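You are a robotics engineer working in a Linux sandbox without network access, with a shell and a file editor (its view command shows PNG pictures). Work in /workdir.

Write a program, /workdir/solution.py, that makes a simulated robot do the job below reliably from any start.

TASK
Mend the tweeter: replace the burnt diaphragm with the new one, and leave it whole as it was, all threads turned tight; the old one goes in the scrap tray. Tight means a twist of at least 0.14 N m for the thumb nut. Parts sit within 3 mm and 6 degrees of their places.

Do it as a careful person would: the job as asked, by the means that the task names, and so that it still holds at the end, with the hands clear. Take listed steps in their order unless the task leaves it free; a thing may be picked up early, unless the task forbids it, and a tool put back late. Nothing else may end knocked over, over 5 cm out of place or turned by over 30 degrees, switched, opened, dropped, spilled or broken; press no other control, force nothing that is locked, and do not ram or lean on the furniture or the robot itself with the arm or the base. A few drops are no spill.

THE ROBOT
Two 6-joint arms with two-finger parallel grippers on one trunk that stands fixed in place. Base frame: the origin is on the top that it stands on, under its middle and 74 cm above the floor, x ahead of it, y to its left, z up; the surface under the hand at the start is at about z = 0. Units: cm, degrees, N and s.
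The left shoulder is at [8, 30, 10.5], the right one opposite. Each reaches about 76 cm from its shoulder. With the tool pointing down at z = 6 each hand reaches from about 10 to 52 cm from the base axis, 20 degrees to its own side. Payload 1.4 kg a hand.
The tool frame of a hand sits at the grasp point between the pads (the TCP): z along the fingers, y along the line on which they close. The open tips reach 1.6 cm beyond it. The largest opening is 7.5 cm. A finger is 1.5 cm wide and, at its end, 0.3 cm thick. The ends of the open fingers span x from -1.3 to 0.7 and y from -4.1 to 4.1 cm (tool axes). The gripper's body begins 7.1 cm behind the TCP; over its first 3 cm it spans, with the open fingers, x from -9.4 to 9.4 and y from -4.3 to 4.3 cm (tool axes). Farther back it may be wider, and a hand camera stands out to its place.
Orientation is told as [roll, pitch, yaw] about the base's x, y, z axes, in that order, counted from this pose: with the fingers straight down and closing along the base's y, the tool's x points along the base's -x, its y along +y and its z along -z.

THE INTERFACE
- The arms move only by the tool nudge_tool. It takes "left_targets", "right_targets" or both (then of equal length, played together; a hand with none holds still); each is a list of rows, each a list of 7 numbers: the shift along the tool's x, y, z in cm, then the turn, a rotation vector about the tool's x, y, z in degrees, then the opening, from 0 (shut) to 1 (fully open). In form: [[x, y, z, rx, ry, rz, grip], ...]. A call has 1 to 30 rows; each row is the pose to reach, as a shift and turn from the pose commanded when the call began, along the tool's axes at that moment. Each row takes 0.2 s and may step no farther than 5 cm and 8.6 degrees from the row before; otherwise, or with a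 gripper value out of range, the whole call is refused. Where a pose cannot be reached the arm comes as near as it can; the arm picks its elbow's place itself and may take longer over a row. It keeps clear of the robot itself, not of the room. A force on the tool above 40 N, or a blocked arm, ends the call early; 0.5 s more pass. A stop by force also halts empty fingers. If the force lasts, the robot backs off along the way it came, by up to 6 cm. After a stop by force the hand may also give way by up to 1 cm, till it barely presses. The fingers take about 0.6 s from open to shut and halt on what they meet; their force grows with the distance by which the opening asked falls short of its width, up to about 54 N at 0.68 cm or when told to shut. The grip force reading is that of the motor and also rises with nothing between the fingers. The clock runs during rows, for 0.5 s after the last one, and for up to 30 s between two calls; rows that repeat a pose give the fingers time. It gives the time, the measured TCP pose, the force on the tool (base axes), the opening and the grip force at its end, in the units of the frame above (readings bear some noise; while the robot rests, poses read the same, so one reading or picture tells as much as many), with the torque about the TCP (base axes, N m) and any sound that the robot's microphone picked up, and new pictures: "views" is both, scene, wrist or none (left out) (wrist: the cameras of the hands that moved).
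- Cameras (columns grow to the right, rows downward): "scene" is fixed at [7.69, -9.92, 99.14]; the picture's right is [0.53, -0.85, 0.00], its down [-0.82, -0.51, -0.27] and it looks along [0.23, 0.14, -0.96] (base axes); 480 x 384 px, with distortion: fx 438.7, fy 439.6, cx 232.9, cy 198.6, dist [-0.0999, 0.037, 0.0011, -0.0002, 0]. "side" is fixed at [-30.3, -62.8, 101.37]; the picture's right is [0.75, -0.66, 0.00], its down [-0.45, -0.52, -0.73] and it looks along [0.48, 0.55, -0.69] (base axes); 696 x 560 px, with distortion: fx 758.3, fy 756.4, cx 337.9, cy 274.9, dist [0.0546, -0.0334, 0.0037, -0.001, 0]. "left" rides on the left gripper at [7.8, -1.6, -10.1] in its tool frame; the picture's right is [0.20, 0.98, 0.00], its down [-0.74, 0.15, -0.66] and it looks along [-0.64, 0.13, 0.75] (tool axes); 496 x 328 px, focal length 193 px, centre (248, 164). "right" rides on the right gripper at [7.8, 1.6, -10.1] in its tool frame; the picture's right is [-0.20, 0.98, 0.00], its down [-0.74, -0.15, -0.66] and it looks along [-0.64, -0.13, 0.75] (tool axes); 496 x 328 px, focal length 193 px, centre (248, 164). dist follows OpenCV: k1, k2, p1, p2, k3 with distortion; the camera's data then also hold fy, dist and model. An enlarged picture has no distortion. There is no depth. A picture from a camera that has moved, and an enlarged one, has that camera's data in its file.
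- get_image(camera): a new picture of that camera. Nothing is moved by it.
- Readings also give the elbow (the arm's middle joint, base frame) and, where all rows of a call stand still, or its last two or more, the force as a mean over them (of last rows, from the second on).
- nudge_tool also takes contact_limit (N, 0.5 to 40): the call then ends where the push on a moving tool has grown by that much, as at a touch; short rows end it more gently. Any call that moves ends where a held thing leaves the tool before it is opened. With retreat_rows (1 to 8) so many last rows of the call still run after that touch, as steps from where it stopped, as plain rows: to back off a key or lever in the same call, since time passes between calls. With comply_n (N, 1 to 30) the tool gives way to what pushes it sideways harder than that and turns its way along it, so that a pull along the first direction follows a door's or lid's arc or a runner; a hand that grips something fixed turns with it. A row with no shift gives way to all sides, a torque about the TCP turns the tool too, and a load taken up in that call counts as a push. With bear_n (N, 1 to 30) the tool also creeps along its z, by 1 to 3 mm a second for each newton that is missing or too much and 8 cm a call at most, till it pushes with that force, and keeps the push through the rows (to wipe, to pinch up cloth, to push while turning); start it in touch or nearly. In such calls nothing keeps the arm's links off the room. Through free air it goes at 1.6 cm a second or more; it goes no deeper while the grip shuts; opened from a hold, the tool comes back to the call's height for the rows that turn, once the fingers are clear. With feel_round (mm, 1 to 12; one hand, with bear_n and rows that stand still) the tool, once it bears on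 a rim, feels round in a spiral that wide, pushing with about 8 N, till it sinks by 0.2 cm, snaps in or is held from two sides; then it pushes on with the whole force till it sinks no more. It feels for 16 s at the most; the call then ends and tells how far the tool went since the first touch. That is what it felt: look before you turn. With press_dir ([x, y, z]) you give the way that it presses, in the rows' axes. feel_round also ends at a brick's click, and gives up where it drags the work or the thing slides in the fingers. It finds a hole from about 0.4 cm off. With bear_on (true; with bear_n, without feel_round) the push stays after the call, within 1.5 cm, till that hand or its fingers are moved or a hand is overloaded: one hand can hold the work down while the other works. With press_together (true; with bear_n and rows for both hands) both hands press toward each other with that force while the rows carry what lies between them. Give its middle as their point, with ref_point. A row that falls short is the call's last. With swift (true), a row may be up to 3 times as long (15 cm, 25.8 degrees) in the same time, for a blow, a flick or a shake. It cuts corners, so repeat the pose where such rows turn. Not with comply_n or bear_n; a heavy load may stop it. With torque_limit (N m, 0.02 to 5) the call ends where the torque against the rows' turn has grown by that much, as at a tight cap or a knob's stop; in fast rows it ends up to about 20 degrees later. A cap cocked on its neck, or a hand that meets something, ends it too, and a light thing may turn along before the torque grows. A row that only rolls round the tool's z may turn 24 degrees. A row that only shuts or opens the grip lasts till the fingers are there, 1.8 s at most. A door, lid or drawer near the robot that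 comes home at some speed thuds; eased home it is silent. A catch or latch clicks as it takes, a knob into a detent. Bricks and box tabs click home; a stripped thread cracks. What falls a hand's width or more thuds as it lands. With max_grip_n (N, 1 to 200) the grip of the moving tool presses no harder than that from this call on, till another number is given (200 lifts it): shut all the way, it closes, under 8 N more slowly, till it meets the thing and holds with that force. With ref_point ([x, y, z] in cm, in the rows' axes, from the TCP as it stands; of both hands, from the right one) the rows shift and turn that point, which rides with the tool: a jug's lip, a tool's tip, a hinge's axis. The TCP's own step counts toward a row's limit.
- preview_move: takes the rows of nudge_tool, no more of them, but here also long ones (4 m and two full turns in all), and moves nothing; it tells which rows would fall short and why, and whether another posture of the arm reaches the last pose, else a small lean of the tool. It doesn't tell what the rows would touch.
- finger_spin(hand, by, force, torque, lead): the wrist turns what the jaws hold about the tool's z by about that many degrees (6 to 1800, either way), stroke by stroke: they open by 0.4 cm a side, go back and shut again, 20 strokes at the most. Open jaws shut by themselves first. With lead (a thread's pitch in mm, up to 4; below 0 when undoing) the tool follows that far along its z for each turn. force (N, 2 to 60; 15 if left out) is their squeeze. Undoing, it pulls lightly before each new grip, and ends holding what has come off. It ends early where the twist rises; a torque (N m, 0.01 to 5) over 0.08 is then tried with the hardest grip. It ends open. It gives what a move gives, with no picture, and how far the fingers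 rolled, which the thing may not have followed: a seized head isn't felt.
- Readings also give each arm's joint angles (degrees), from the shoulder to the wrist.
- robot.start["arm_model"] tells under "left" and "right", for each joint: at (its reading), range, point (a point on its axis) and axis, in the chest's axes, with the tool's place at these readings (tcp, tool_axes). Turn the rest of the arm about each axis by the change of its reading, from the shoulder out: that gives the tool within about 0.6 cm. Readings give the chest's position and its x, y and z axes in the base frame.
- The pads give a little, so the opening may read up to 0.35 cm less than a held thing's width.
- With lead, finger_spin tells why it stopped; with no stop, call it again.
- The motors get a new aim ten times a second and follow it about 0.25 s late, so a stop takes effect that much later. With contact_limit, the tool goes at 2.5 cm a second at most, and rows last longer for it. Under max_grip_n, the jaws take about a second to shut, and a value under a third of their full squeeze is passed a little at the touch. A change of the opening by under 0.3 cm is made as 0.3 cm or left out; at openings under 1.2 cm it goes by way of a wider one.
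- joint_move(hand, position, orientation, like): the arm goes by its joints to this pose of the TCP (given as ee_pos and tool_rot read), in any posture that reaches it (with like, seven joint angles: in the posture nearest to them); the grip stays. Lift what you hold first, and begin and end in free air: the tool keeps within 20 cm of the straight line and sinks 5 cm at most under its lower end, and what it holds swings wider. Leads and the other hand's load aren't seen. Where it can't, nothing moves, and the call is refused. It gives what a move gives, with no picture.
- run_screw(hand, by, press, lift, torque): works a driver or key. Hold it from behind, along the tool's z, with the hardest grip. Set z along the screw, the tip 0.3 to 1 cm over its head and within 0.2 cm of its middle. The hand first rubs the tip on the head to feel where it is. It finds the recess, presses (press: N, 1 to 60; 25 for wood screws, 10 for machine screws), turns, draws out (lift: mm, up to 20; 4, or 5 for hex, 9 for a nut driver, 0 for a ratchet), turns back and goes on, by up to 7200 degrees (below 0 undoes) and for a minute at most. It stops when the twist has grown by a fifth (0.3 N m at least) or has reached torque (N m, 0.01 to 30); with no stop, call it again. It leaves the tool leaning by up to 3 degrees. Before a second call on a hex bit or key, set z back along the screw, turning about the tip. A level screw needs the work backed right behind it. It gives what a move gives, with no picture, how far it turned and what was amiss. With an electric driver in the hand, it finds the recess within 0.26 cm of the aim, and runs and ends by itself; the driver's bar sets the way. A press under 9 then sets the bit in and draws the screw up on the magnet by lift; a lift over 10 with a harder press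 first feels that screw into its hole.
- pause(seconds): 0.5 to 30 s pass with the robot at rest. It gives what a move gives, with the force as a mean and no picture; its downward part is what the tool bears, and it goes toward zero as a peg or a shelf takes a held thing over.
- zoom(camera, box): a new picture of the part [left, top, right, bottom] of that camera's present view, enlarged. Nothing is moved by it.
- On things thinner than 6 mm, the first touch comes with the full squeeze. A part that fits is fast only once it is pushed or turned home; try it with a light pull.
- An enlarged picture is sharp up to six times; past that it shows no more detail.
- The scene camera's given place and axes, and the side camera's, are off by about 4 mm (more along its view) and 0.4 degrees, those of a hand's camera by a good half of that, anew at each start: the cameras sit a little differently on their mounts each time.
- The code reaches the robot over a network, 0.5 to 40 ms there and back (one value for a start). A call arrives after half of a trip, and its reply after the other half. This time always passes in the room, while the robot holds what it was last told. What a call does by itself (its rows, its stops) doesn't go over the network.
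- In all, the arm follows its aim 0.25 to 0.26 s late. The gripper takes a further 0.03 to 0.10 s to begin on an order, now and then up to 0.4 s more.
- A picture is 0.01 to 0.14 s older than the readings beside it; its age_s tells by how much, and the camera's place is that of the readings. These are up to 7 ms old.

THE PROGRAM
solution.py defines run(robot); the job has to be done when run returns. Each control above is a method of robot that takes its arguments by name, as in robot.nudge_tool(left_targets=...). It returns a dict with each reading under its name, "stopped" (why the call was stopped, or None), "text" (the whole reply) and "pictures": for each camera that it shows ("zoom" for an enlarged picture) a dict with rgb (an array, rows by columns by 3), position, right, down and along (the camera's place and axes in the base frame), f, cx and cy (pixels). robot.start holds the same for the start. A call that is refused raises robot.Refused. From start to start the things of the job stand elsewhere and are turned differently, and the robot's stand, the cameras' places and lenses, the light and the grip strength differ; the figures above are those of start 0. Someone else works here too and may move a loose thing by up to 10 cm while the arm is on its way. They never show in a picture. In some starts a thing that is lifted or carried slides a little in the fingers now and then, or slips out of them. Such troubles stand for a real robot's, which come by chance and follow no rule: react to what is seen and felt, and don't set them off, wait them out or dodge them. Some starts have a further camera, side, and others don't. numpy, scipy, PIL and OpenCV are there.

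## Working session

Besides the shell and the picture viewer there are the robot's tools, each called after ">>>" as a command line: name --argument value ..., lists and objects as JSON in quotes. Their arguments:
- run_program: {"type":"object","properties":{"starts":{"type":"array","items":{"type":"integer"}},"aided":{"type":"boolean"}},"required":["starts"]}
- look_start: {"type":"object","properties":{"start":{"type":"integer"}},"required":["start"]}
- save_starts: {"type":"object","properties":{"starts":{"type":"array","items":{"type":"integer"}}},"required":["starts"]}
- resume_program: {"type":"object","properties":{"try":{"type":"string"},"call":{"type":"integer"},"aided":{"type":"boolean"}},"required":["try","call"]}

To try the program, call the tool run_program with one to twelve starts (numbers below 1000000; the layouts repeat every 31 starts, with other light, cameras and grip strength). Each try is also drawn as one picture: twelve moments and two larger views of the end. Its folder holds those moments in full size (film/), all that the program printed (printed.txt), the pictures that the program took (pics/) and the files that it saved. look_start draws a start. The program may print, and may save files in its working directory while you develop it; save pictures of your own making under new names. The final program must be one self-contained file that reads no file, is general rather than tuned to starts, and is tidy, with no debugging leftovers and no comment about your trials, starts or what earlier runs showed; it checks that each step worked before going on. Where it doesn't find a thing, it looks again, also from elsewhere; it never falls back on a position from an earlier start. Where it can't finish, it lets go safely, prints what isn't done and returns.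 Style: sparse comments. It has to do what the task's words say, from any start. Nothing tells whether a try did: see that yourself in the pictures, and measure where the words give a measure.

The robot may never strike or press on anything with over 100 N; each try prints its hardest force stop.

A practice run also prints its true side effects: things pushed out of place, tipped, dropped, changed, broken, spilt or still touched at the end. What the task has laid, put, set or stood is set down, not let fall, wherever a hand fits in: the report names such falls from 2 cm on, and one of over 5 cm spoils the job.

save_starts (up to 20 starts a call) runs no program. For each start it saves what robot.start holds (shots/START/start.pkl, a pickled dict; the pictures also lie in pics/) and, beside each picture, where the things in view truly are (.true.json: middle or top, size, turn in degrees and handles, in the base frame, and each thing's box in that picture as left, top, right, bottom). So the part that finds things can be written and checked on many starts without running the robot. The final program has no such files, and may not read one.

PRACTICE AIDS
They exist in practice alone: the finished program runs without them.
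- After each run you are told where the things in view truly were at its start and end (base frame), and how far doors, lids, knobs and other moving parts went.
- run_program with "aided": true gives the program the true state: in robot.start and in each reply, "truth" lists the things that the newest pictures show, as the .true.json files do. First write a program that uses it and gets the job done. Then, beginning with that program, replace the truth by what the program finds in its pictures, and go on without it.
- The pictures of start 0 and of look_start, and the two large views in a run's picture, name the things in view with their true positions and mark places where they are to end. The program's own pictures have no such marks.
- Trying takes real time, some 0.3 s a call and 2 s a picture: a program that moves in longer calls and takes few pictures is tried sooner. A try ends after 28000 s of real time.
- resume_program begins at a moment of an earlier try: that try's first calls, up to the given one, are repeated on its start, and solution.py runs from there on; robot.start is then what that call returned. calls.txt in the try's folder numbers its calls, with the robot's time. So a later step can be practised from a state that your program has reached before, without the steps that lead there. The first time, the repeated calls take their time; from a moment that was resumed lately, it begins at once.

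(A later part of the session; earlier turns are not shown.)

```bash
cd /workdir && ./final.sh && wc solution.py && sed -n 1,420p solution.py
```

```text
1825 lines
unused top []
unused methods []
unused attrs set()
 1824 10400 85239 solution.py
"""Replace the burnt diaphragm of a horn tweeter. Units: cm, degrees, N."""
from itertools import product

import cv2
import numpy as np


class Trouble(Exception):
    """A step that cannot be completed."""


# ---------------------------------------------------------------- poses

def turn(vec):
    return cv2.Rodrigues(np.radians(np.asarray(vec, float)))[0]


def angles(R):
    axis = np.array([R[2, 1] - R[1, 2], R[0, 2] - R[2, 0], R[1, 0] - R[0, 1]]) / 2
    sin, cos = np.linalg.norm(axis), (np.trace(R) - 1) / 2
    if sin < 1e-6 and cos < 0:
        return np.degrees(cv2.Rodrigues(R)[0].ravel())
    return np.degrees(axis * np.arctan2(sin, cos) / max(sin, 1e-12))


def pose(p=(0, 0, 0), R=None):
    T = np.eye(4)
    T[:3, 3] = p
    if R is not None:
        T[:3, :3] = R
    return T


def inv(T):
    return pose(-T[:3, :3].T @ T[:3, 3], T[:3, :3].T)


def apply(T, points):
    return np.asarray(points, float) @ T[:3, :3].T + T[:3, 3]


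def between(A, B):
    """Shift and turn from pose A to pose B, in the outer frame's axes."""
    return np.r_[B[:3, 3] - A[:3, 3], angles(B[:3, :3] @ A[:3, :3].T)]


def moved(T, step):
    step = np.asarray(step, float)
    return pose(T[:3, 3] + step[:3], turn(step[3:]) @ T[:3, :3] if len(step) > 3 else T[:3, :3])


def raised(T, rise):
    return moved(T, [0, 0, rise])


def upright(p, yaw=0.0):
    return pose(p, turn([0, 0, yaw]))


def downward(yaw, lean=0.0):
    """Tool axes with the fingers down, leant forward about the closing line."""
    return turn([0, 0, yaw]) @ turn([0, -lean, 0]) @ np.diag([-1.0, 1, -1])


def yaw_of(T):
    return np.degrees(np.arctan2(-T[0, 1], T[1, 1]))


def heading_of(T):
    return np.degrees(np.arctan2(T[1, 0] - T[0, 1], T[0, 0] + T[1, 1]))


def tilt_of(T):
    return np.degrees(np.arccos(np.clip(T[2, 2], -1, 1)))


def wrap(angle, period=360.0):
    return (angle + period / 2) % period - period / 2


def length(v):
    return float(np.linalg.norm(v))


class Chain:
    """The joints of one arm."""

    USED = [0, 1, 3, 4, 5, 6]

    def __init__(self, start, side):
        model = start['arm_model'][side]
        chest = pose(start['chest position'], np.array(start['chest axes']).T)
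        self.home = np.array(model['at'])[self.USED]
        self.limits = np.array(model['range'])[self.USED]
        self.points = apply(chest, model['point'])[self.USED]
        axes = np.array(model['axis'])[self.USED] @ chest[:3, :3].T
        self.axes = axes / np.linalg.norm(axes, axis=1, keepdims=True)
        self.tool = chest @ pose(model['tcp'], turn(angles(np.array(model['tool_axes']).T)))
        self.foot = self.points[0, :2]

    def links(self, q):
        """Tool pose, and the axis and a point of each joint."""
        T, axes, points = np.eye(4), [], []
        for axis, point, angle in zip(self.axes, self.points, q - self.home):
            axes.append(T[:3, :3] @ axis)
            points.append(apply(T, point))
            R = turn(axis * angle)
            T = T @ pose(point - R @ point, R)
        return T @ self.tool, np.array(axes), np.array(points)

    def forward(self, q):
        """Tool pose, and its change for each degree of each joint."""
        T, axes, points = self.links(q)
        return T, np.c_[np.radians(np.cross(axes, T[:3, 3] - points)), axes].T

    def solve(self, T):
        q = self.home.copy()
        dx, dy = T[:2, 3] - self.foot
        bearing = np.degrees(np.arctan2(dy, dx))
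        q[0] = bearing * np.sign(self.axes[0, 2])
        q[5] = wrap(yaw_of(T) - bearing) * np.sign(self.axes[5, 2])
        for _ in range(25):
            now, J = self.forward(q)
            miss = between(now, T)
            if length(miss) < 0.01:
                return q
            step = np.linalg.solve(J.T @ J + 1e-4 * np.eye(6), J.T @ miss)
            q = q + step * min(1, 20 / np.abs(step).max())
        return None

    def slack(self, q):
        """Degrees left to the nearest joint stop or to a stretched elbow."""
        if q is None:
            return -99.0
        return min((q - self.limits[:, 0]).min(), (self.limits[:, 1] - q).min(), (q[2] - 33) / 2)


# ---------------------------------------------------------------- shapes
# A shape is a list of upright cylinders: x, y, radius, bottom, top, material.

BLUE, BRASS, RED, PLATE, IRON, STEEL, COPPER, SOOT = range(8)
BOARD_Z, PLATE_Z, BOSS_Z, STUD_Z = 1.1, 6.7, 8.9, 10.0
STUDS = np.array([[4.6 * np.cos(a), 4.6 * np.sin(a), 0] for a in np.radians([0, 120, 240])])


def drum(radius, bottom, top, material, bevel=0.0, at=(0, 0, 0)):
    x, y, z = at
    rows = [[x, y, radius, z + bottom + bevel, z + top - bevel, material]]
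    if bevel:
        rows.append([x, y, radius - bevel, z + bottom, z + top, material])
    return rows


def lifted(shape, at):
    x, y, z = at
    return (np.array(shape) + [x, y, 0, z, z, 0]).tolist()


def shape_points(shape, n=16):
    a = np.linspace(0, 2 * np.pi, n, endpoint=False)
    return np.array([(x + r * np.cos(k), y + r * np.sin(k), z)
                     for x, y, r, bottom, top, *_ in shape for z in (bottom, top) for k in a])


NUT = drum(0.98, 0.45, 1.4, BRASS, 0.05) + drum(0.65, 0, 0.5, BRASS) + drum(0.3, -0.0005, 1.4005, SOOT)
COVER = (drum(3.825, -0.1, 2.25, BLUE, 0.1) + drum(1.5, 2.2, 3.6, BLUE, 0.1) + drum(3.15, -0.101, 0, SOOT)
         + [row for stud in STUDS for row in drum(0.925, -0.05, 2.2, BLUE, 0.05, stud)])
MAGNET = drum(5.565, PLATE_Z - 0.02, PLATE_Z, PLATE) + drum(5.62, 5.9, 6.6, IRON) + drum(5.88, 3.95, 6.0, IRON, 0.1)
POSTS = [row for stud in STUDS for row in drum(0.22, PLATE_Z, STUD_Z, STEEL, 0, stud)]
SEAT = drum(2.35, PLATE_Z, PLATE_Z + 0.003, SOOT)
DIAPHRAGM = drum(2.87, 0, 0.89, RED) + drum(2.27, -0.6, 0.1, COPPER) + drum(1.0, 0.5, 1.3, RED)
TRAY = np.array([12.5, 10.5])
TRAY_FLOOR, TRAY_RIM = 0.4, 2.6
TRAY_BOX = np.array([(x * TRAY[0], y * TRAY[1], z) for x in (-0.5, 0.5) for y in (-0.5, 0.5) for z in (0, TRAY_RIM)])
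TRAY_WALLS = [[x, y, 0.45, 0, TRAY_RIM, BRASS] for x in np.linspace(-5.9, 5.9, 13) for y in np.linspace(-4.9, 4.9, 11)
              if abs(x) > 5.8 or abs(y) > 4.8]
FINGER_EDGES = [((0.57, 0.67, -0.6), (0.57, 0.33, 1.3), 14), ((0.55, 0.25, 1.6), (0.46, 0.02, 1.6), 4),
                ((0.46, 0, 1.5), (-0.51, 0, 1.5), 8), ((-0.51, 0, 1.5), (-2.03, 0, -0.2), 8)]
FINGER_SLICES = [(1.6, -0.5, 0.57, 0.3), (-0.7, -2.5, 0.6, 0.7), (-5.6, -7.0, 1.3, 2.8)]
PALM = [(x, y, z) for x in (-9.6, -2) for y in (-5.2, 5.2) for z in (-5.6, -9)]
TIP = 1.6


# ---------------------------------------------------------------- vision

CELL = 0.25
GRID = np.dstack(np.mgrid[6:62:CELL, -54:54:CELL])


def tint(image, material):
    """How much each colour looks like that material's."""
    def excess(a, b):
        return (image[..., a] - image[..., b]) / (image[..., a] + image[..., b] + 20)

    if material == RED:
        return excess(0, 1) - excess(1, 2)
    return excess(2, 0) if material == BLUE else excess(1, 2)


def around(point, radius, height=1.0):
    a = np.linspace(0, 2 * np.pi, 8, endpoint=False)
    return np.asarray(point) + [(radius * np.cos(k), radius * np.sin(k), z) for k in a for z in (-height, height)]


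def sample(image, uv, mode=cv2.INTER_LINEAR):
    uv = uv.astype(np.float32)
    return cv2.remap(image, uv[..., 0], uv[..., 1], mode, borderMode=cv2.BORDER_REPLICATE)


def cast(shape, origin, rays):
    """Depth and material (-1 for none) of what each ray meets first."""
    ox, oy = origin[0] - shape[:, 0], origin[1] - shape[:, 1]
    a = (rays[:, :2] ** 2).sum(1, keepdims=True) + 1e-12
    b = rays[:, :1] * ox + rays[:, 1:2] * oy
    disc = b * b - a * (ox * ox + oy * oy - shape[:, 2] ** 2)
    root = np.sqrt(np.maximum(disc, 0))
    dz = np.where(np.abs(rays[:, 2:]) < 1e-9, 1e-9, rays[:, 2:])
    low, high = (shape[:, 3] - origin[2]) / dz, (shape[:, 4] - origin[2]) / dz
    enter = np.maximum((-b - root) / a, np.minimum(low, high))
    leave = np.minimum((-b + root) / a, np.maximum(low, high))
    depth = np.where((disc > 0) & (enter < leave) & (enter > 0), enter, np.inf)
    first, depth = depth.argmin(1), depth.min(1)
    return depth, np.where(np.isfinite(depth), shape[first, 5], -1).astype(int)


class View:
    """One picture. Poses of shapes are given in the camera's frame."""

    def __init__(self, picture):
        self.rgb = picture['rgb']
        self.size = np.array(self.rgb.shape[1::-1])
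        self.f = np.array([picture['f'], picture.get('fy', picture['f'])])
        self.centre = np.array([picture['cx'], picture['cy']]) - 0.5
        self.dist = picture.get('dist')
        axes = np.array([picture['right'], picture['down'], picture['along']], float).T
        u, _, vt = np.linalg.svd(axes)
        self.pose = pose(picture['position'], u @ vt)
        self.image = cv2.GaussianBlur(self.rgb.astype(np.float32), (0, 0), 0.9)
        self.hidden = np.zeros(self.rgb.shape[:2], np.uint8)

    def pixels(self, points):
        xy = points[..., :2] / np.maximum(points[..., 2:], 0.5)
        if self.dist is not None:
            k1, k2, p1, p2, k3 = self.dist
            x, y = xy[..., 0], xy[..., 1]
            r2 = np.minimum(x * x + y * y, 2.0)
            gain = 1 + r2 * (k1 + r2 * (k2 + r2 * k3))
            xy = np.stack([x * gain + 2 * p1 * x * y + p2 * (r2 + 2 * x * x),
                           y * gain + 2 * p2 * x * y + p1 * (r2 + 2 * y * y)], -1)
        return xy * self.f + self.centre

    def rays(self, uv):
        return np.c_[(uv - self.centre) / self.f, np.ones(len(uv))]

    def shows(self, uv, border=3):
        inside = ((uv >= border) & (uv < self.size - 1 - border)).all(-1)
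        col, row = np.moveaxis(np.clip(uv, 0, self.size - 1).astype(int), -1, 0)
        return inside & (self.hidden[row, col] == 0)

    def silhouette(self, points):
        hull = cv2.convexHull(np.int32(np.clip(self.pixels(points), -20000, 20000)))
        return cv2.fillConvexPoly(np.zeros_like(self.hidden), hull, 1)

    def hide(self, points, grow=0.0):
        self.hidden |= self.silhouette((points[:, None] + grow * np.r_[np.eye(3), -np.eye(3)]).reshape(-1, 3))

    def hide_shape(self, shape, T, grow=0.2):
        """Mark a shape that stands at T in the base's frame as hiding what lies behind it."""
        for row in shape:
            self.hide(apply(inv(self.pose) @ T, shape_points([row], 24)), grow)

    def outline(self, shape, T, spacing=5):
        """Points of the shape where the material changes as seen from here."""
        eye = inv(T)[:3, 3]
        points, tangents, materials = [], [], []
        for x, y, r, bottom, top, material in shape:
            far = length(eye - [x, y, top])
            density = self.f[0] / far / spacing
            a = np.linspace(0, 2 * np.pi, int(np.clip(2 * np.pi * r * density, 8, 200)), endpoint=False)
            for z in (bottom, top):
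                points.append(np.c_[x + r * np.cos(a), y + r * np.sin(a), 0 * a + z])
                tangents.append(np.c_[-np.sin(a), np.cos(a), 0 * a])
            aside = np.hypot(eye[0] - x, eye[1] - y)
            n = int((top - bottom) * density * aside / far) if aside > 1.05 * r else 0
            for sign in (-1, 1) if n else ():
                a = np.arctan2(eye[1] - y, eye[0] - x) + sign * np.arccos(r / aside)
                z = bottom + (np.arange(n) + 0.5) / n * (top - bottom)
                points.append(np.c_[0 * z + x + r * np.cos(a), 0 * z + y + r * np.sin(a), z])
                tangents.append(np.tile([0, 0, 1.0], (n, 1)))
            materials += [int(material)] * (sum(map(len, points)) - len(materials))
        P, along, own = np.vstack(points), np.vstack(tangents), np.array(materials)
        X = apply(T, P)
        keep = self.shows(self.pixels(X)) & (X[:, 2] > 1)
        P, along, own, X = P[keep], along[keep], own[keep], X[keep]
        uv = self.pixels(X)
        along = self.pixels(apply(T, P + 0.001 * along)) - uv
        N = along[:, ::-1] * [1, -1] / (np.linalg.norm(along, axis=1, keepdims=True) + 1e-12)
        (da, ma), (db, mb), (_, ma2), (_, mb2) = [
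            cast(shape, eye, self.rays(uv + d * N) @ T[:3, :3]) for d in (0.1, -0.1, 2.5, -2.5)]
        flip = (ma == own) & (mb != own)
        N[flip] *= -1
        inner, outer = np.where(flip, ma, mb), np.where(flip, mb, ma)
        near, behind = np.where(flip, da, db), np.where(flip, db, da)
        keep = ((inner == own) & (outer != own) & (ma == ma2) & (mb == mb2)
                & (np.abs(near - X[:, 2]) < 0.8) & (behind > X[:, 2] - 0.05))
        return P[keep], uv[keep], N[keep], own[keep], outer[keep]

    def edges(self, uv, N, own, outer, reach):
        """Offset along each normal to the likeliest edge, and whether there is one."""
        steps = np.arange(-reach - 3, reach + 4.0)
        line = uv[:, None] + steps[:, None] * N[:, None]
        across = (N[:, ::-1] * [1, -1])[:, None]
        profile = sum(sample(self.image, line + k * across) for k in (-1.5, 0, 1.5)) / 3
        a, b = (profile[:, :-6] + profile[:, 1:-5]) / 2, (profile[:, 5:-1] + profile[:, 6:]) / 2
        ratio = np.log((a + 20) / (b + 20))
        score = 0.15 * np.linalg.norm(ratio, axis=2) + 0.6 * ratio.std(2)
        for material in (RED, BRASS, BLUE):
            drop = tint(a, material) - tint(b, material)
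            if material == RED:
                drop = np.where((own == RED)[:, None], np.maximum(2 * drop, -0.12 * ratio.mean(2)), drop)
            score = np.where(((outer == material) & (own != SOOT))[:, None], -drop, score)
            score = np.where((own == material)[:, None], drop, score)
        score = (np.minimum(score, 0.25) + 0.05 * score) * self.shows(line[:, 3:-3], 2)
        rows = np.arange(len(uv))
        best = (score * (1 - 0.3 * (steps[3:-3] / reach) ** 2)).argmax(1)
        change = a[rows, best] - b[rows, best]
        slope = np.maximum(((profile[:, :-1] - profile[:, 1:]) * change[:, None]).sum(2), 0)
        window = best[:, None] + np.arange(6)
        weight = slope[rows[:, None], window] ** 2 + 1e-9
        return (weight * (steps[window] + 0.5)).sum(1) / weight.sum(1), score[rows, best] > 0.05

    def fit(self, shape, T, spread, reaches, pivot=(0, 0, 0), prior=None):
        """Pose at which the shape's outline lies on the picture's edges, and the share that does.

        spread: how far it may be from the prior, along and about the shape's axes.
        """
        shape = np.array(shape) - [pivot[0], pivot[1], 0, pivot[2], pivot[2], 0]
        prior = (T if prior is None else prior) @ pose(pivot)
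        T = T @ pose(pivot)
        stiffness = 3 / np.asarray(spread, float) ** 2
        share = 0.0
        for reach in reaches:
            P, uv, N, own, outer = self.outline(shape, T)
            if len(P) < 12:
                return T @ inv(pose(pivot)), 0.0
            offset, found = self.edges(uv, N, own, outer, reach)
            coloured = (own <= RED) | ((outer >= 0) & (outer <= RED))
            trust = found * np.where(coloured, 1, 0.2 if reach > 5 else 0.6)
            goal = uv + offset[:, None] * N
            for k in range(4):
                X = apply(T, P)
                miss = ((goal - self.pixels(X)) * N).sum(1)
                g = (np.c_[N, -(N * X[:, :2]).sum(1) / X[:, 2]] * self.f[0] / X[:, 2:]) @ T[:3, :3]
                J = np.c_[g, np.radians(np.cross(P, g))]
                weight = trust / (max(0.7, reach / 3 * 0.8 ** k) ** 2 + miss ** 2)
                back = between(np.eye(4), inv(T) @ prior)
                step = np.linalg.solve(J.T @ (weight[:, None] * J) + np.diag(stiffness),
                                       J.T @ (weight * miss) + stiffness * back)
                T = T @ pose(step[:3], turn(step[3:]))
            share = (found & (np.abs(miss) < 0.6 * reach)).mean()
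        return T @ inv(pose(pivot)), share

    def colour_map(self, material):
        level, gain = {BLUE: (-0.025, 12), BRASS: (0.3, 10), RED: (0.06, 15)}[material]
        values = tint(self.image, material)
        if material == RED:
            level = min(level, np.percentile(cv2.blur(values, (7, 7)) - self.hidden, 98.5) - 0.04)
        return np.clip((values - level) * gain, -1, 1) * (self.hidden == 0)

    def slide(self, shape, T, material, reach, pivot=(0, 0, 0), cell=4):
        """The pose shifted across the view to where the shape covers most of its colour."""
        depth = apply(T, pivot)[2]
        n = int(min(reach * self.f[0] / depth, 300) / cell)
        cols, rows = self.size // cell
        y, x = np.mgrid[-n:rows + n, -n:cols + n]
        rays = self.rays(np.c_[x.ravel(), y.ravel()] * cell + (cell - 1) / 2) @ T[:3, :3]
        stencil = cast(np.array(shape), inv(T)[:3, 3], rays)[1].reshape(x.shape) == material
        colour = cv2.resize(np.float32(self.colour_map(material)), (cols, rows), interpolation=cv2.INTER_AREA)
        score = cv2.matchTemplate(np.float32(stencil), colour, cv2.TM_CCORR)
        row, col = np.unravel_index(score.argmax(), score.shape)
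        return moved(T, np.array([n - col, n - row, 0]) * cell * depth / self.f[0])

    def match(self, shape, guesses, material, reach, spread, pivot, slack=0.5):
        """The best fit, in the base's frame, from poses that are known to within reach at their height."""
        results, eye, camera = [], self.pose[:3, 3], inv(self.pose)
        for guess in guesses:
            middle = apply(guess, pivot)
            T = self.slide(shape, camera @ guess, material, reach, pivot) if reach else camera @ guess
            ray = apply(self.pose @ T, pivot) - eye
            T = camera @ moved(guess, eye + ray * (middle[2] - eye[2]) / min(ray[2], -1) - middle)
            scale = self.f[0] / length(ray)
            reaches = np.geomspace(np.clip(slack * scale, 6, 30), np.clip(0.045 * scale, 3, 6), 7).round().astype(int)
            results.append(self.fit(shape, T, spread, reaches, pivot))
        T, share = max(results, key=lambda result: result[1])
        shown = self.shows(self.pixels(apply(T, shape_points(shape)))).mean()
        return self.pose @ T, share * min(1, shown / 0.7)

    def search(self, shape, guesses, material, pivot):
        """Like match, for a thing in any attitude: the best fit is varied for as long as that helps."""
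        best = None, -1
        for _ in range(5):
            T, share = self.match(shape, guesses, material, 2.5, [1, 1, 1, 12, 12, 12], pivot)
            if share < best[1] + 0.01:
                break
            best = T, share
            if not 0.35 < share < 0.9:
                break
            guesses = [moved(T @ pose(pivot), [0, 0, z, *tilt]) @ inv(pose(pivot))
                       for z in (-1.2, 0, 1.2) for tilt in 22 * np.r_[np.eye(3), -np.eye(3)]]
        return best

    def shows_inside(self, shape, T, material):
        """Whether the edges of the shape's other materials are where this pose puts them."""
        _, uv, N, own, outer = self.outline(np.array(shape), inv(self.pose) @ T)
        inner = own != material
        return inner.sum() > 20 and self.edges(uv, N, own, outer, 4)[1][inner].mean() > 0.64

    def from_above(self, z):
        """The picture laid on the bench's grid at this height, and the cells that it shows."""
        X = apply(inv(self.pose), np.dstack([GRID, np.full(GRID.shape[:2], z)]))
```

```bash
cd /workdir && sed -n 420,900p solution.py
```

```text
        X = apply(inv(self.pose), np.dstack([GRID, np.full(GRID.shape[:2], z)]))
        uv = self.pixels(X)
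        return sample(self.image, uv), self.shows(uv) & (X[..., 2] > 2)

    def patches(self, material, z, radii, least):
        """Contrast and place of each ring-shaped patch that stands out in this colour from what is around it."""
        inner, outer, around_it = radii
        image, shown = self.from_above(z)
        shown = np.float32(shown)
        values = np.clip(tint(image, material), {BLUE: -0.3, BRASS: 0.1, RED: -0.03}[material], 0.45) * shown
        steps = np.arange(-int(around_it / CELL) - 5, int(around_it / CELL) + 6) * CELL
        r = np.hypot(*np.meshgrid(steps, steps))
        means, enough = [], True
        for area in np.float32([(r >= inner) & (r <= outer), (r > around_it) & (r < around_it + 1.2)]):
            count = cv2.filter2D(shown, -1, area, borderType=cv2.BORDER_CONSTANT)
            means.append(cv2.filter2D(values, -1, area, borderType=cv2.BORDER_CONSTANT) / np.maximum(count, 1))
            enough = enough & (count > 0.4 * area.sum())
        score, found = (means[0] - means[1]) * enough, []
        while score.max() > least and len(found) < 10:
            cell = np.unravel_index(score.argmax(), score.shape)
            found.append((score[cell], np.r_[GRID[cell], z]))
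            score[np.linalg.norm(GRID - GRID[cell], axis=2) < around_it + 1.2] = 0
        return found

    def fill(self, corners, T, material):
        """The pose, moved on the bench till the box covers most of this colour; how much, and the share that has it."""
        colour, camera = self.colour_map(material), inv(self.pose)

        def inside(T):
            return colour[self.silhouette(apply(camera @ T, corners)) > self.hidden]

        for size in (2, 1, 0.5, 0.2):
            steps = size * np.array([(x, y, 0, 0, 0, 8 * yaw) for x, y, yaw in product((0, -1, 1), repeat=3)])
            for _ in range(8):
                gains = [inside(moved(T, step)).sum() - 8 * np.count_nonzero(step) for step in steps]
                if not np.argmax(gains):
                    break
                T = moved(T, steps[np.argmax(gains)])
        whole = cv2.contourArea(cv2.convexHull(np.float32(self.pixels(apply(camera @ T, corners)))))
        return T, inside(T).sum() / whole, (inside(T) > 0).sum() / max(len(inside(T)), 0.3 * whole)

    def like(self, sample_cells):
        """The cells of the board's level that have the colour of these, and those that are shown."""
        image, shown = self.from_above(BOARD_Z)
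        if (shown & sample_cells).sum() < 100:
            return shown & False, shown & False
        colour = np.dstack([tint(image, BLUE), tint(image, RED)])
        alike = np.abs(colour - np.median(colour[shown & sample_cells], 0)) < [0.09, 0.06]
        return shown & alike.all(2), shown


# ---------------------------------------------------------------- arms

MOUNTS = {'left': pose([7.83, -1.62, -10.07], turn([-34.345, -27.975, 74.704])),
          'right': pose([7.82, 1.62, -10.07], turn([-29.494, -36.257, 96.824]))}
OPEN = 7.5


class Rig:
    """The robot with its latest readings."""

    def __init__(self, robot):
        self.robot = robot
        self.state = robot.start
        self.lenses = {name: View(picture) for name, picture in robot.start['pictures'].items()}

    def call(self, name, **args):
        try:
            self.state = getattr(self.robot, name)(**args)
        except self.robot.Refused as refusal:
            raise Trouble(f'a move was refused: {refusal}') from refusal
        return self.state

    def picture(self, camera):
        return View(self.robot.get_image(camera=camera)['pictures'][camera])

    def enlarge(self, camera, points):
        """An enlarged picture that holds these points of the camera's frame."""
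        lens = self.lenses[camera]
        uv = np.clip(lens.pixels(np.asarray(points, float)), 0, lens.size)
        size = lens.size * np.clip(((uv.max(0) - uv.min(0)) / lens.size).max(), 1 / 6, 0.98)
        corner = np.clip((uv.max(0) + uv.min(0) - size) / 2, 0, lens.size - size)
        box = [int(k) for k in (*corner, *(corner + size))]
        return View(self.robot.zoom(camera=camera, box=box)['pictures']['zoom'])


class FixedCamera:
    def __init__(self, rig, name, arms):
        self.rig, self.name, self.arms = rig, name, arms

    def look(self, points=None):
        """A picture of these points, the arms marked as hiding what lies behind them."""
        view = (self.rig.picture(self.name) if points is None
                else self.rig.enlarge(self.name, apply(inv(self.rig.lenses[self.name].pose), points)))
        for arm in self.arms:
            T, _, joints = arm.chain.links(arm.joints)
            balls = [np.r_[around(joint, 6.5, 3.5), around(joint, 3.5, 6.5)] for joint in joints]
            for a, b in zip(balls, [*balls[1:], apply(T, hand_points(OPEN))]):
                view.hide(apply(inv(view.pose), np.r_[a, b]))
        return view


class Arm:
    """One arm. Its poses are true ones: the readings, corrected by what its camera has seen."""

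    def __init__(self, rig, side):
        self.rig, self.side = rig, side
        self.chain = Chain(rig.robot.start, side)
        self.mount = MOUNTS[side]
        self.state, self.reading = None, None
        self.bias = (rig.lenses[side].pose @ inv(self.mount))[:3, 3] - self.value('ee_pos')
        self.opening = OPEN
        self.sightings = []
        self.error = np.zeros(9)
        self.rest = np.zeros(6)
        self.calibrated = False
        self.load, self.grip = None, 0.0

    def value(self, name):
        return np.array(self.rig.state[f'{self.side}_{name}'], float)

    @property
    def gap(self):
        return float(self.value('finger_gap'))

    @property
    def joints(self):
        return self.value('joint angles')[Chain.USED]

    @property
    def read(self):
        if self.state is not self.rig.state:
            roll, pitch, yaw = self.value('tool_rot')
            R = turn([0, 0, yaw]) @ turn([0, pitch, 0]) @ turn([roll, 0, 0]) @ downward(0)
            self.state, self.reading = self.rig.state, pose(self.value('ee_pos') + self.bias, R)
        return self.reading

    def modelled(self, q, error):
        """True minus read pose, from the joints' zero errors and a shift of the arm's foot."""
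        miss = between(self.chain.forward(q)[0], self.chain.forward(q + error[:6])[0])
        return miss + np.r_[error[6:], 0, 0, 0]

    def offset(self, q):
        miss = self.modelled(q, self.error)
        if self.sightings:
            apart = (q - self.sightings[-1][0]) / [15, 15, 15, 20, 20, 70]
            miss = miss + self.rest * np.exp(-apart @ apart)
        return miss

    @property
    def pose(self):
        return moved(self.read, self.offset(self.joints))

    @property
    def eye(self):
        return self.pose @ self.mount

    def learn(self, true):
        """Take in a true pose that was seen at the present readings."""
        q, miss = self.joints, between(self.read, true)
        self.sightings = [s for s in self.sightings if np.abs(s[0] - q).max() > 4] + [(q, miss)]
        weight = 1 / np.array([0.1, 0.1, 0.1, 0.35, 0.35, 0.3])
        for _ in range(2):
            rows = [np.diag(1 / np.array([1.5, 1.2, 1.2, 2.5, 2.5, 3, 0.6, 0.6, 0.4]))]
            sides = [-rows[0] @ self.error]
            for at, seen in self.sightings:
                J = self.chain.forward(at + self.error[:6])[1]
                rows.append(weight[:, None] * np.c_[J, np.eye(6)[:, :3]])
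                sides.append(weight * (seen - self.modelled(at, self.error)))
            self.error = self.error + np.linalg.lstsq(np.vstack(rows), np.concatenate(sides), rcond=None)[0]
        self.rest = miss - self.modelled(q, self.error)

    def joints_for(self, T):
        q = self.chain.solve(moved(T, -self.error[6:]))
        return None if q is None else q - self.error[:6]

    def slack(self, T):
        return self.chain.slack(self.joints_for(T))

    def wrist(self, T):
        """Points along the motor that stands out from the wrist."""
        _, axes, points = self.chain.links(self.joints_for(T))
        outward = axes[4] * np.sign(axes[4, :2] @ (points[4, :2] - self.chain.foot))
        return points[4] + np.outer([0, 3, 6], outward)

    def pose_for(self, q):
        return moved(self.chain.forward(q + self.error[:6])[0], self.error[6:])

    def reading_for(self, T):
        q = self.joints_for(T)
        return moved(T, -self.offset(self.joints if q is None else q))

    def bearing(self, point):
        dx, dy = point[:2] - self.chain.foot
        return np.degrees(np.arctan2(dy, dx))

    def play(self, steps, openings=(), **options):
        """Rows of shift and turn in the base's axes, from where the hand is. Tells what stopped them."""
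        R, rows = self.read[:3, :3], []
        for k, step in enumerate(steps):
            self.opening = openings[k] if k < len(openings) else self.opening
            rows.append([*map(float, np.r_[step[:3] @ R, step[3:] @ R]), float(self.opening / OPEN)])
        stopped = self.rig.call('nudge_tool', views='none', **{f'{self.side}_targets': rows}, **options)['stopped']
        if self.load and (stopped or self.gap < self.grip - 0.4):
            self.rig.call('pause', seconds=1.0)
            if self.gap < max(0.6, self.grip - 1.2):
                part, self.load = self.load, None
                part.lose(self.pose @ part.held)
                raise Trouble(f'the {part.name} slipped out of the fingers')
        return stopped

    def follow(self, path, openings=(), **options):
        """Along these poses, the first of which is taken to be the present one."""
        readings = [self.reading_for(T) for T in path]
        return self.play([between(readings[0], T) for T in readings[1:]], openings, **options)

    def shift(self, step, pace=2.0, **options):
        step = np.r_[step, np.zeros(6 - len(step))]
        rows = int(max(length(step[:3]) / pace, length(step[3:]) / 8)) + 1
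        calls = (rows - 1) // 20 + 1
        n = -(-rows // calls)
        return any(self.play([step / calls * k / n for k in range(1, n + 1)], **options) for _ in range(calls))

    def settle(self, goal, within=0.08, turned=0.6, tries=5, pace=2.0):
        """Straight to a pose, corrected until the hand rests there."""
        force = self.value('force')
        for _ in range(tries):
            miss = between(self.pose, goal)
            if length(miss[:3]) < within and length(miss[3:]) < turned:
                return
            stopped = self.shift(miss, pace, contact_limit=18)
            left = length(between(self.pose, goal)[:3])
            pressed = length(self.value('force') - force) > 16
            if left > max(0.6 * length(miss[:3]), within if pressed else 0.45):
                if not stopped:
                    self.shift(-miss, pace)
                raise Trouble('the hand is blocked')

    def rise(self, height, pace):
        """Straight up, as far as the arm reaches."""
        while height > 0.3 and self.slack(raised(self.pose, height)) < 0:
            height -= 0.3
        self.shift([0, 0, height], pace)

    def press(self, force, rows=3, **options):
        """Straight down until the hand bears with this force."""
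        down = [float(k) for k in -self.pose[2, :3]]
        return self.play([np.zeros(6)] * rows, bear_n=force, press_dir=down, **options)

    def fingers(self, opening, **options):
        self.play([np.zeros(6)] * 2, [opening], **options)
        return self.gap

    def look(self, points=None, at_load=False):
        """A picture of these points, the hand and its load marked as hiding what lies behind them."""
        view = (self.rig.picture(self.side) if points is None
                else self.rig.enlarge(self.side, apply(inv(self.eye), points)))
        self.state, self.reading = self.rig.state, view.pose @ inv(MOUNTS[self.side])
        for sign in (-1, 1):
            slices = [[(x, sign * (self.gap / 2 + y), z) for x in (far, near) for y in (0, thick)]
                      for z, far, near, thick in FINGER_SLICES]
            for a, b in zip(slices, slices[1:]):
                view.hide(apply(inv(self.mount), a + b), 0.12)
        view.hide(apply(inv(self.mount), PALM), 0.12)
        view.pose = self.eye
        if self.load and not at_load:
            view.hide_shape(self.load.shape, self.pose @ self.load.held)
        return view

    def find_fingertips(self):
        """Correct the camera's place on the hand by the outlines of the open fingers."""
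        if self.calibrated:
            return True
        to_camera = inv(MOUNTS[self.side])
        points = np.vstack([np.linspace(a, b, n + 2)[1:-1] for a, b, n in FINGER_EDGES]) + [0, self.gap / 2, 0]
        along = np.vstack([np.tile(np.subtract(b, a), (n, 1)) for a, b, n in FINGER_EDGES])
        shifts = np.mgrid[-0.7:0.7:0.03, -0.7:0.7:0.03, -1:1:0.1].reshape(3, 20, -1).T
        fingers, score = [], 0
        for sign in (-1, 1):
            X = apply(to_camera, points * [1, sign, 1])
            view = self.rig.enlarge(self.side, np.r_[X + 0.6, X - 0.6])
            N = view.pixels(X + 0.001 * (along * [1, sign, 1]) @ to_camera[:3, :3].T) - view.pixels(X)
            N = sign * N[:, ::-1] * [-1, 1] / np.linalg.norm(N, axis=1, keepdims=True)
            bright = np.log(view.image.max(2) + 10)
            slope = np.dstack([cv2.Sobel(bright, cv2.CV_32F, 1, 0), cv2.Sobel(bright, cv2.CV_32F, 0, 1)]) / 8
            blurred = cv2.GaussianBlur(slope, (0, 0), 2)
            for point, normal in zip(X, N):
                score = score + np.clip(sample(blurred, view.pixels(point + shifts)) @ normal, -0.03, 0.03)
            fingers.append((view, X, N, slope))
        shift = shifts.reshape(-1, 3)[score.argmax()]
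        for reach in (9, 7, 7):
            steps = np.arange(-reach, reach + 0.1, 0.25)
            rows, misses, found = [], [], []
            for view, X, N, slope in fingers:
                X = X + shift
                rise = (sample(slope, view.pixels(X)[:, None] + steps[:, None] * N[:, None]) * N[:, None]).sum(2)
                rows.append(np.c_[N, -(N * X[:, :2]).sum(1) / X[:, 2]] * view.f[0] / X[:, 2:])
                misses.append(steps[rise.argmax(1)])
                found.append(rise.max(1) > 0.015)
            J, miss, found = np.vstack(rows), np.concatenate(misses), np.concatenate(found)
            step = np.zeros(3)
            for _ in range(5):
                weight = found / ((reach / 4) ** 2 + (miss - J @ step) ** 2)
                step = np.linalg.solve(J.T @ (weight[:, None] * J) + np.eye(3), J.T @ (weight * miss))
            shift += step
        share = (found & (np.abs(miss) < 3.5)).reshape(2, -1).mean(1).min()
        if share > 0.6 and length(shift) < 1.3:
            self.mount = inv(moved(to_camera, shift))
            self.calibrated = True
        return self.calibrated


# ---------------------------------------------------------------- room to move

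def block(x, y, z, spacing):
    axes = [np.linspace(a, b, int((b - a) / spacing) + 2) for a, b in (x, y, z)]
    grid = np.stack(np.meshgrid(*axes), -1).reshape(-1, 3)
    return grid[((grid == grid.min(0)) | (grid == grid.max(0))).any(1)]


def finger_points():
    points = []
    for a, b, n in zip(FINGER_SLICES, FINGER_SLICES[1:], (7, 9)):
        for z, far, near, thick in np.linspace(a, b, n):
            points += [(x, y, z) for x in np.linspace(far, near, 7) for y in (0, thick)]
    return np.array(points)


LOOSE_Z = 4.2
FINGER = finger_points()
BODY = np.r_[block((-9.4, 1.5), (-4.5, 4.5), (-13, -5.6), 2), block((6, 9.5), (-3.3, 3.3), (-12, -8.3), 1.7)]


def hand_points(gap):
    finger = FINGER + [0, gap / 2, 0]
    return np.r_[finger, finger * [1, -1, 1], BODY]


def distance(points, drums):
    """Least distance from the points to these upright cylinders."""
    aside = np.hypot(points[:, :1] - drums[:, 0], points[:, 1:2] - drums[:, 1]) - drums[:, 2]
    above = points[:, 2:] - drums[:, 4]
    return float(np.where((aside > 0) & (above > 0), np.hypot(aside, above), np.maximum(aside, above)).min())


def placed(shape, T):
    """Upright cylinders that hold the shape where it stands."""
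    shape = np.array(shape, float)
    ends = np.stack([apply(T, shape[:, [0, 1, k]]) for k in (3, 4)])
    radius = np.hypot(shape[:, 2], np.linalg.norm(ends[1, :, :2] - ends[0, :, :2], axis=1) / 2)
    rise = shape[:, 2] * np.hypot(T[2, 0], T[2, 1])
    return np.c_[ends.mean(0)[:, :2], radius, ends[..., 2].min(0) - rise, ends[..., 2].max(0) + rise]


def within_reach(arm, T):
    """The pose, leant outward as far as the arm needs."""
    out = np.radians(arm.bearing(T[:3, 3]))
    for lean in range(0, 45, 3):
        leant = moved(T, [0, 0, 0, lean * np.sin(out), -lean * np.cos(out), 0])
        if arm.slack(leant) > 2:
            return leant
    return None


def line(A, B, pace):
    step = between(A, B)
    n = int(max(length(step[:3]) / pace, length(step[3:]) / 7.5)) + 1
    return [moved(A, step * k / n) for k in range(1, n + 1)]


def route(arm, goal, room, pace):
    """Poses to the goal by the lowest way that is free and passes over all loose things."""
    start = arm.pose
    margin = min(1.0, room(start), room(goal)) - 0.2
    for height in np.arange(min(start[2, 3], goal[2, 3]), 32, 0.75):
        a, b = [T if T[2, 3] >= height else within_reach(arm, raised(T, height - T[2, 3])) for T in (start, goal)]
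        if a is None or b is None or min(room(a, LOOSE_Z), room(b, LOOSE_Z)) < 1.2:
            continue
        qa, qb = arm.joints_for(a), arm.joints_for(b)
        if qa is None or qb is None:
            continue
        middle = [arm.pose_for(q) for q in np.linspace(qa, qb, len(line(a, b, 0.8 * pace)) + 1)]
        if any(room(T, LOOSE_Z) < 1.1 for T in middle):
            continue
        knots = [start, *middle, goal]
        path = [T for A, B in zip(knots, knots[1:]) if length(between(A, B)) > 0.05 for T in line(A, B, pace)]
        if all(room(T) >= margin for T in path):
            path = [start, *path[:-1]]
            return [*path, *line(path[-1], goal, 1.2), goal, goal]
    return None


# ---------------------------------------------------------------- parts

PITCH, THREAD = 0.08, 0.5
LEANS, LOW_LEANS = (10, 15, 20, 25, 30, 36), range(-30, 41, 10)
PADS = np.array([0, 0, TIP - 0.45])


def toppled(T):
    return tilt_of(T) > 45


def upturned(T):
    return tilt_of(T) > 135


def righted(held):
    """The most upright attitude that a hand near the board can give to what it holds."""
    best = min((pose(R=downward(0, lean)) @ held for lean in LOW_LEANS), key=tilt_of)
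    return pose(R=best[:3, :3]) if tilt_of(best) > 10 else pose()


class Part:
    """A loose part. Its frame lies in the face on which it sits on the tweeter.

    width, spread, force: of the fingers on it, around it, and their squeeze.
    tips, grip: heights of the fingertips and of the grasp; depth: how far it slides into its seat.
    patch: radii of its colour and of what is around it; tilts, spins: how it may lie after a fall.
    least_lean, ears: the hand's least lean on it, and the frames in which it is taken, when it lies upside down.
    """

    def __init__(self, name, shape, material, seat, width, spread, force, tips, grip, depth,
                 patch, tilts, least_lean, spins=(0,), ears=()):
        self.name, self.shape, self.material, self.seat = name, shape, material, pose(seat)
        self.width, self.spread, self.force = width, spread, force
        self.tips, self.grip, self.depth = tips, grip, depth
        self.patch, self.tilts, self.spins = patch, tilts, spins
        self.least_lean, self.ears = least_lean, ears
        self.flip = pose((0, 0, shape[0][3] + shape[0][4]), turn([180, 0, 0]))
        self.points = shape_points(shape)
        self.radius = np.hypot(*self.points[:, :2].T).max()
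        self.pivot = (0, 0, self.points[:, 2].max() * 0.6)
        self.pose, self.held, self.last = self.seat, None, None
        self.mounted, self.tightened, self.misses = True, 0, 0

    def lose(self, last):
        self.pose, self.held, self.last = None, None, last
        self.mounted, self.tightened = False, 0

    def standing(self, T, z):
        """T, raised or lowered till the part's lowest point is at this height."""
        return raised(T, z - apply(T, self.points)[:, 2].min())

    def attitudes(self, point):
        """The poses that the part may have with its middle at this point."""
        heading = 0 if self.last is None else heading_of(self.last)
        tilts = [(0, 0)] + [(tilt, way) for tilt in self.tilts for way in range(0, 360 if tilt < 180 else 1, 45)]
        turns = [turn(turn([0, 0, way]) @ [tilt, 0, 0]) for tilt, way in tilts]
        return [pose(point, R @ turn([0, 0, heading + spin])) @ inv(pose(self.pivot))
                for R, spin in product(turns, self.spins)]

    def leans(self):
        """Leans of the hand with which it may be taken where it lies."""
        if not toppled(self.pose):
            return LEANS
        return [lean for lean in LOW_LEANS if lean >= self.least_lean or not upturned(self.pose)]

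    def poised(self, T, yaw):
        """T, turned so that the hand that holds the part there has this yaw."""
        return moved(T, [0, 0, 0, 0, 0, yaw - yaw_of(T @ inv(self.held))])

    def grasp(self, T, yaw, lean):
        """Tool pose that holds the part standing at T."""
        if self.held is not None:
            return self.poised(T, yaw) @ inv(self.held)
        if self.ears and upturned(T):
            T = min((T @ ear for ear in self.ears), key=lambda E: abs(wrap(heading_of(E) - yaw)))
            yaw = heading_of(T)
        if toppled(T):
            R, middle = downward(yaw, lean), apply(T, [0, 0, self.grip])
            middle[2] = max(middle[2], apply(T, self.points)[:, 2].min() + 0.95)
            return pose(middle - R @ PADS, R)
        cos, sin = np.cos(np.radians(lean)), np.sin(np.radians(abs(lean)))
        R = T[:3, :3] @ downward(yaw - heading_of(T), lean)
        inside = [-0.05, 0, TIP - (self.grip - self.tips - 0.6 * sin) / cos]
        return pose(apply(T, [0, 0, self.grip]) - R @ inside, R)

    def rolling(self, lean):
        """Tool poses that roll the held part over its edge till it falls upright at the origin."""
        T, track = self.standing(pose(R=downward(0, lean)) @ self.held, BOARD_Z), []
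```

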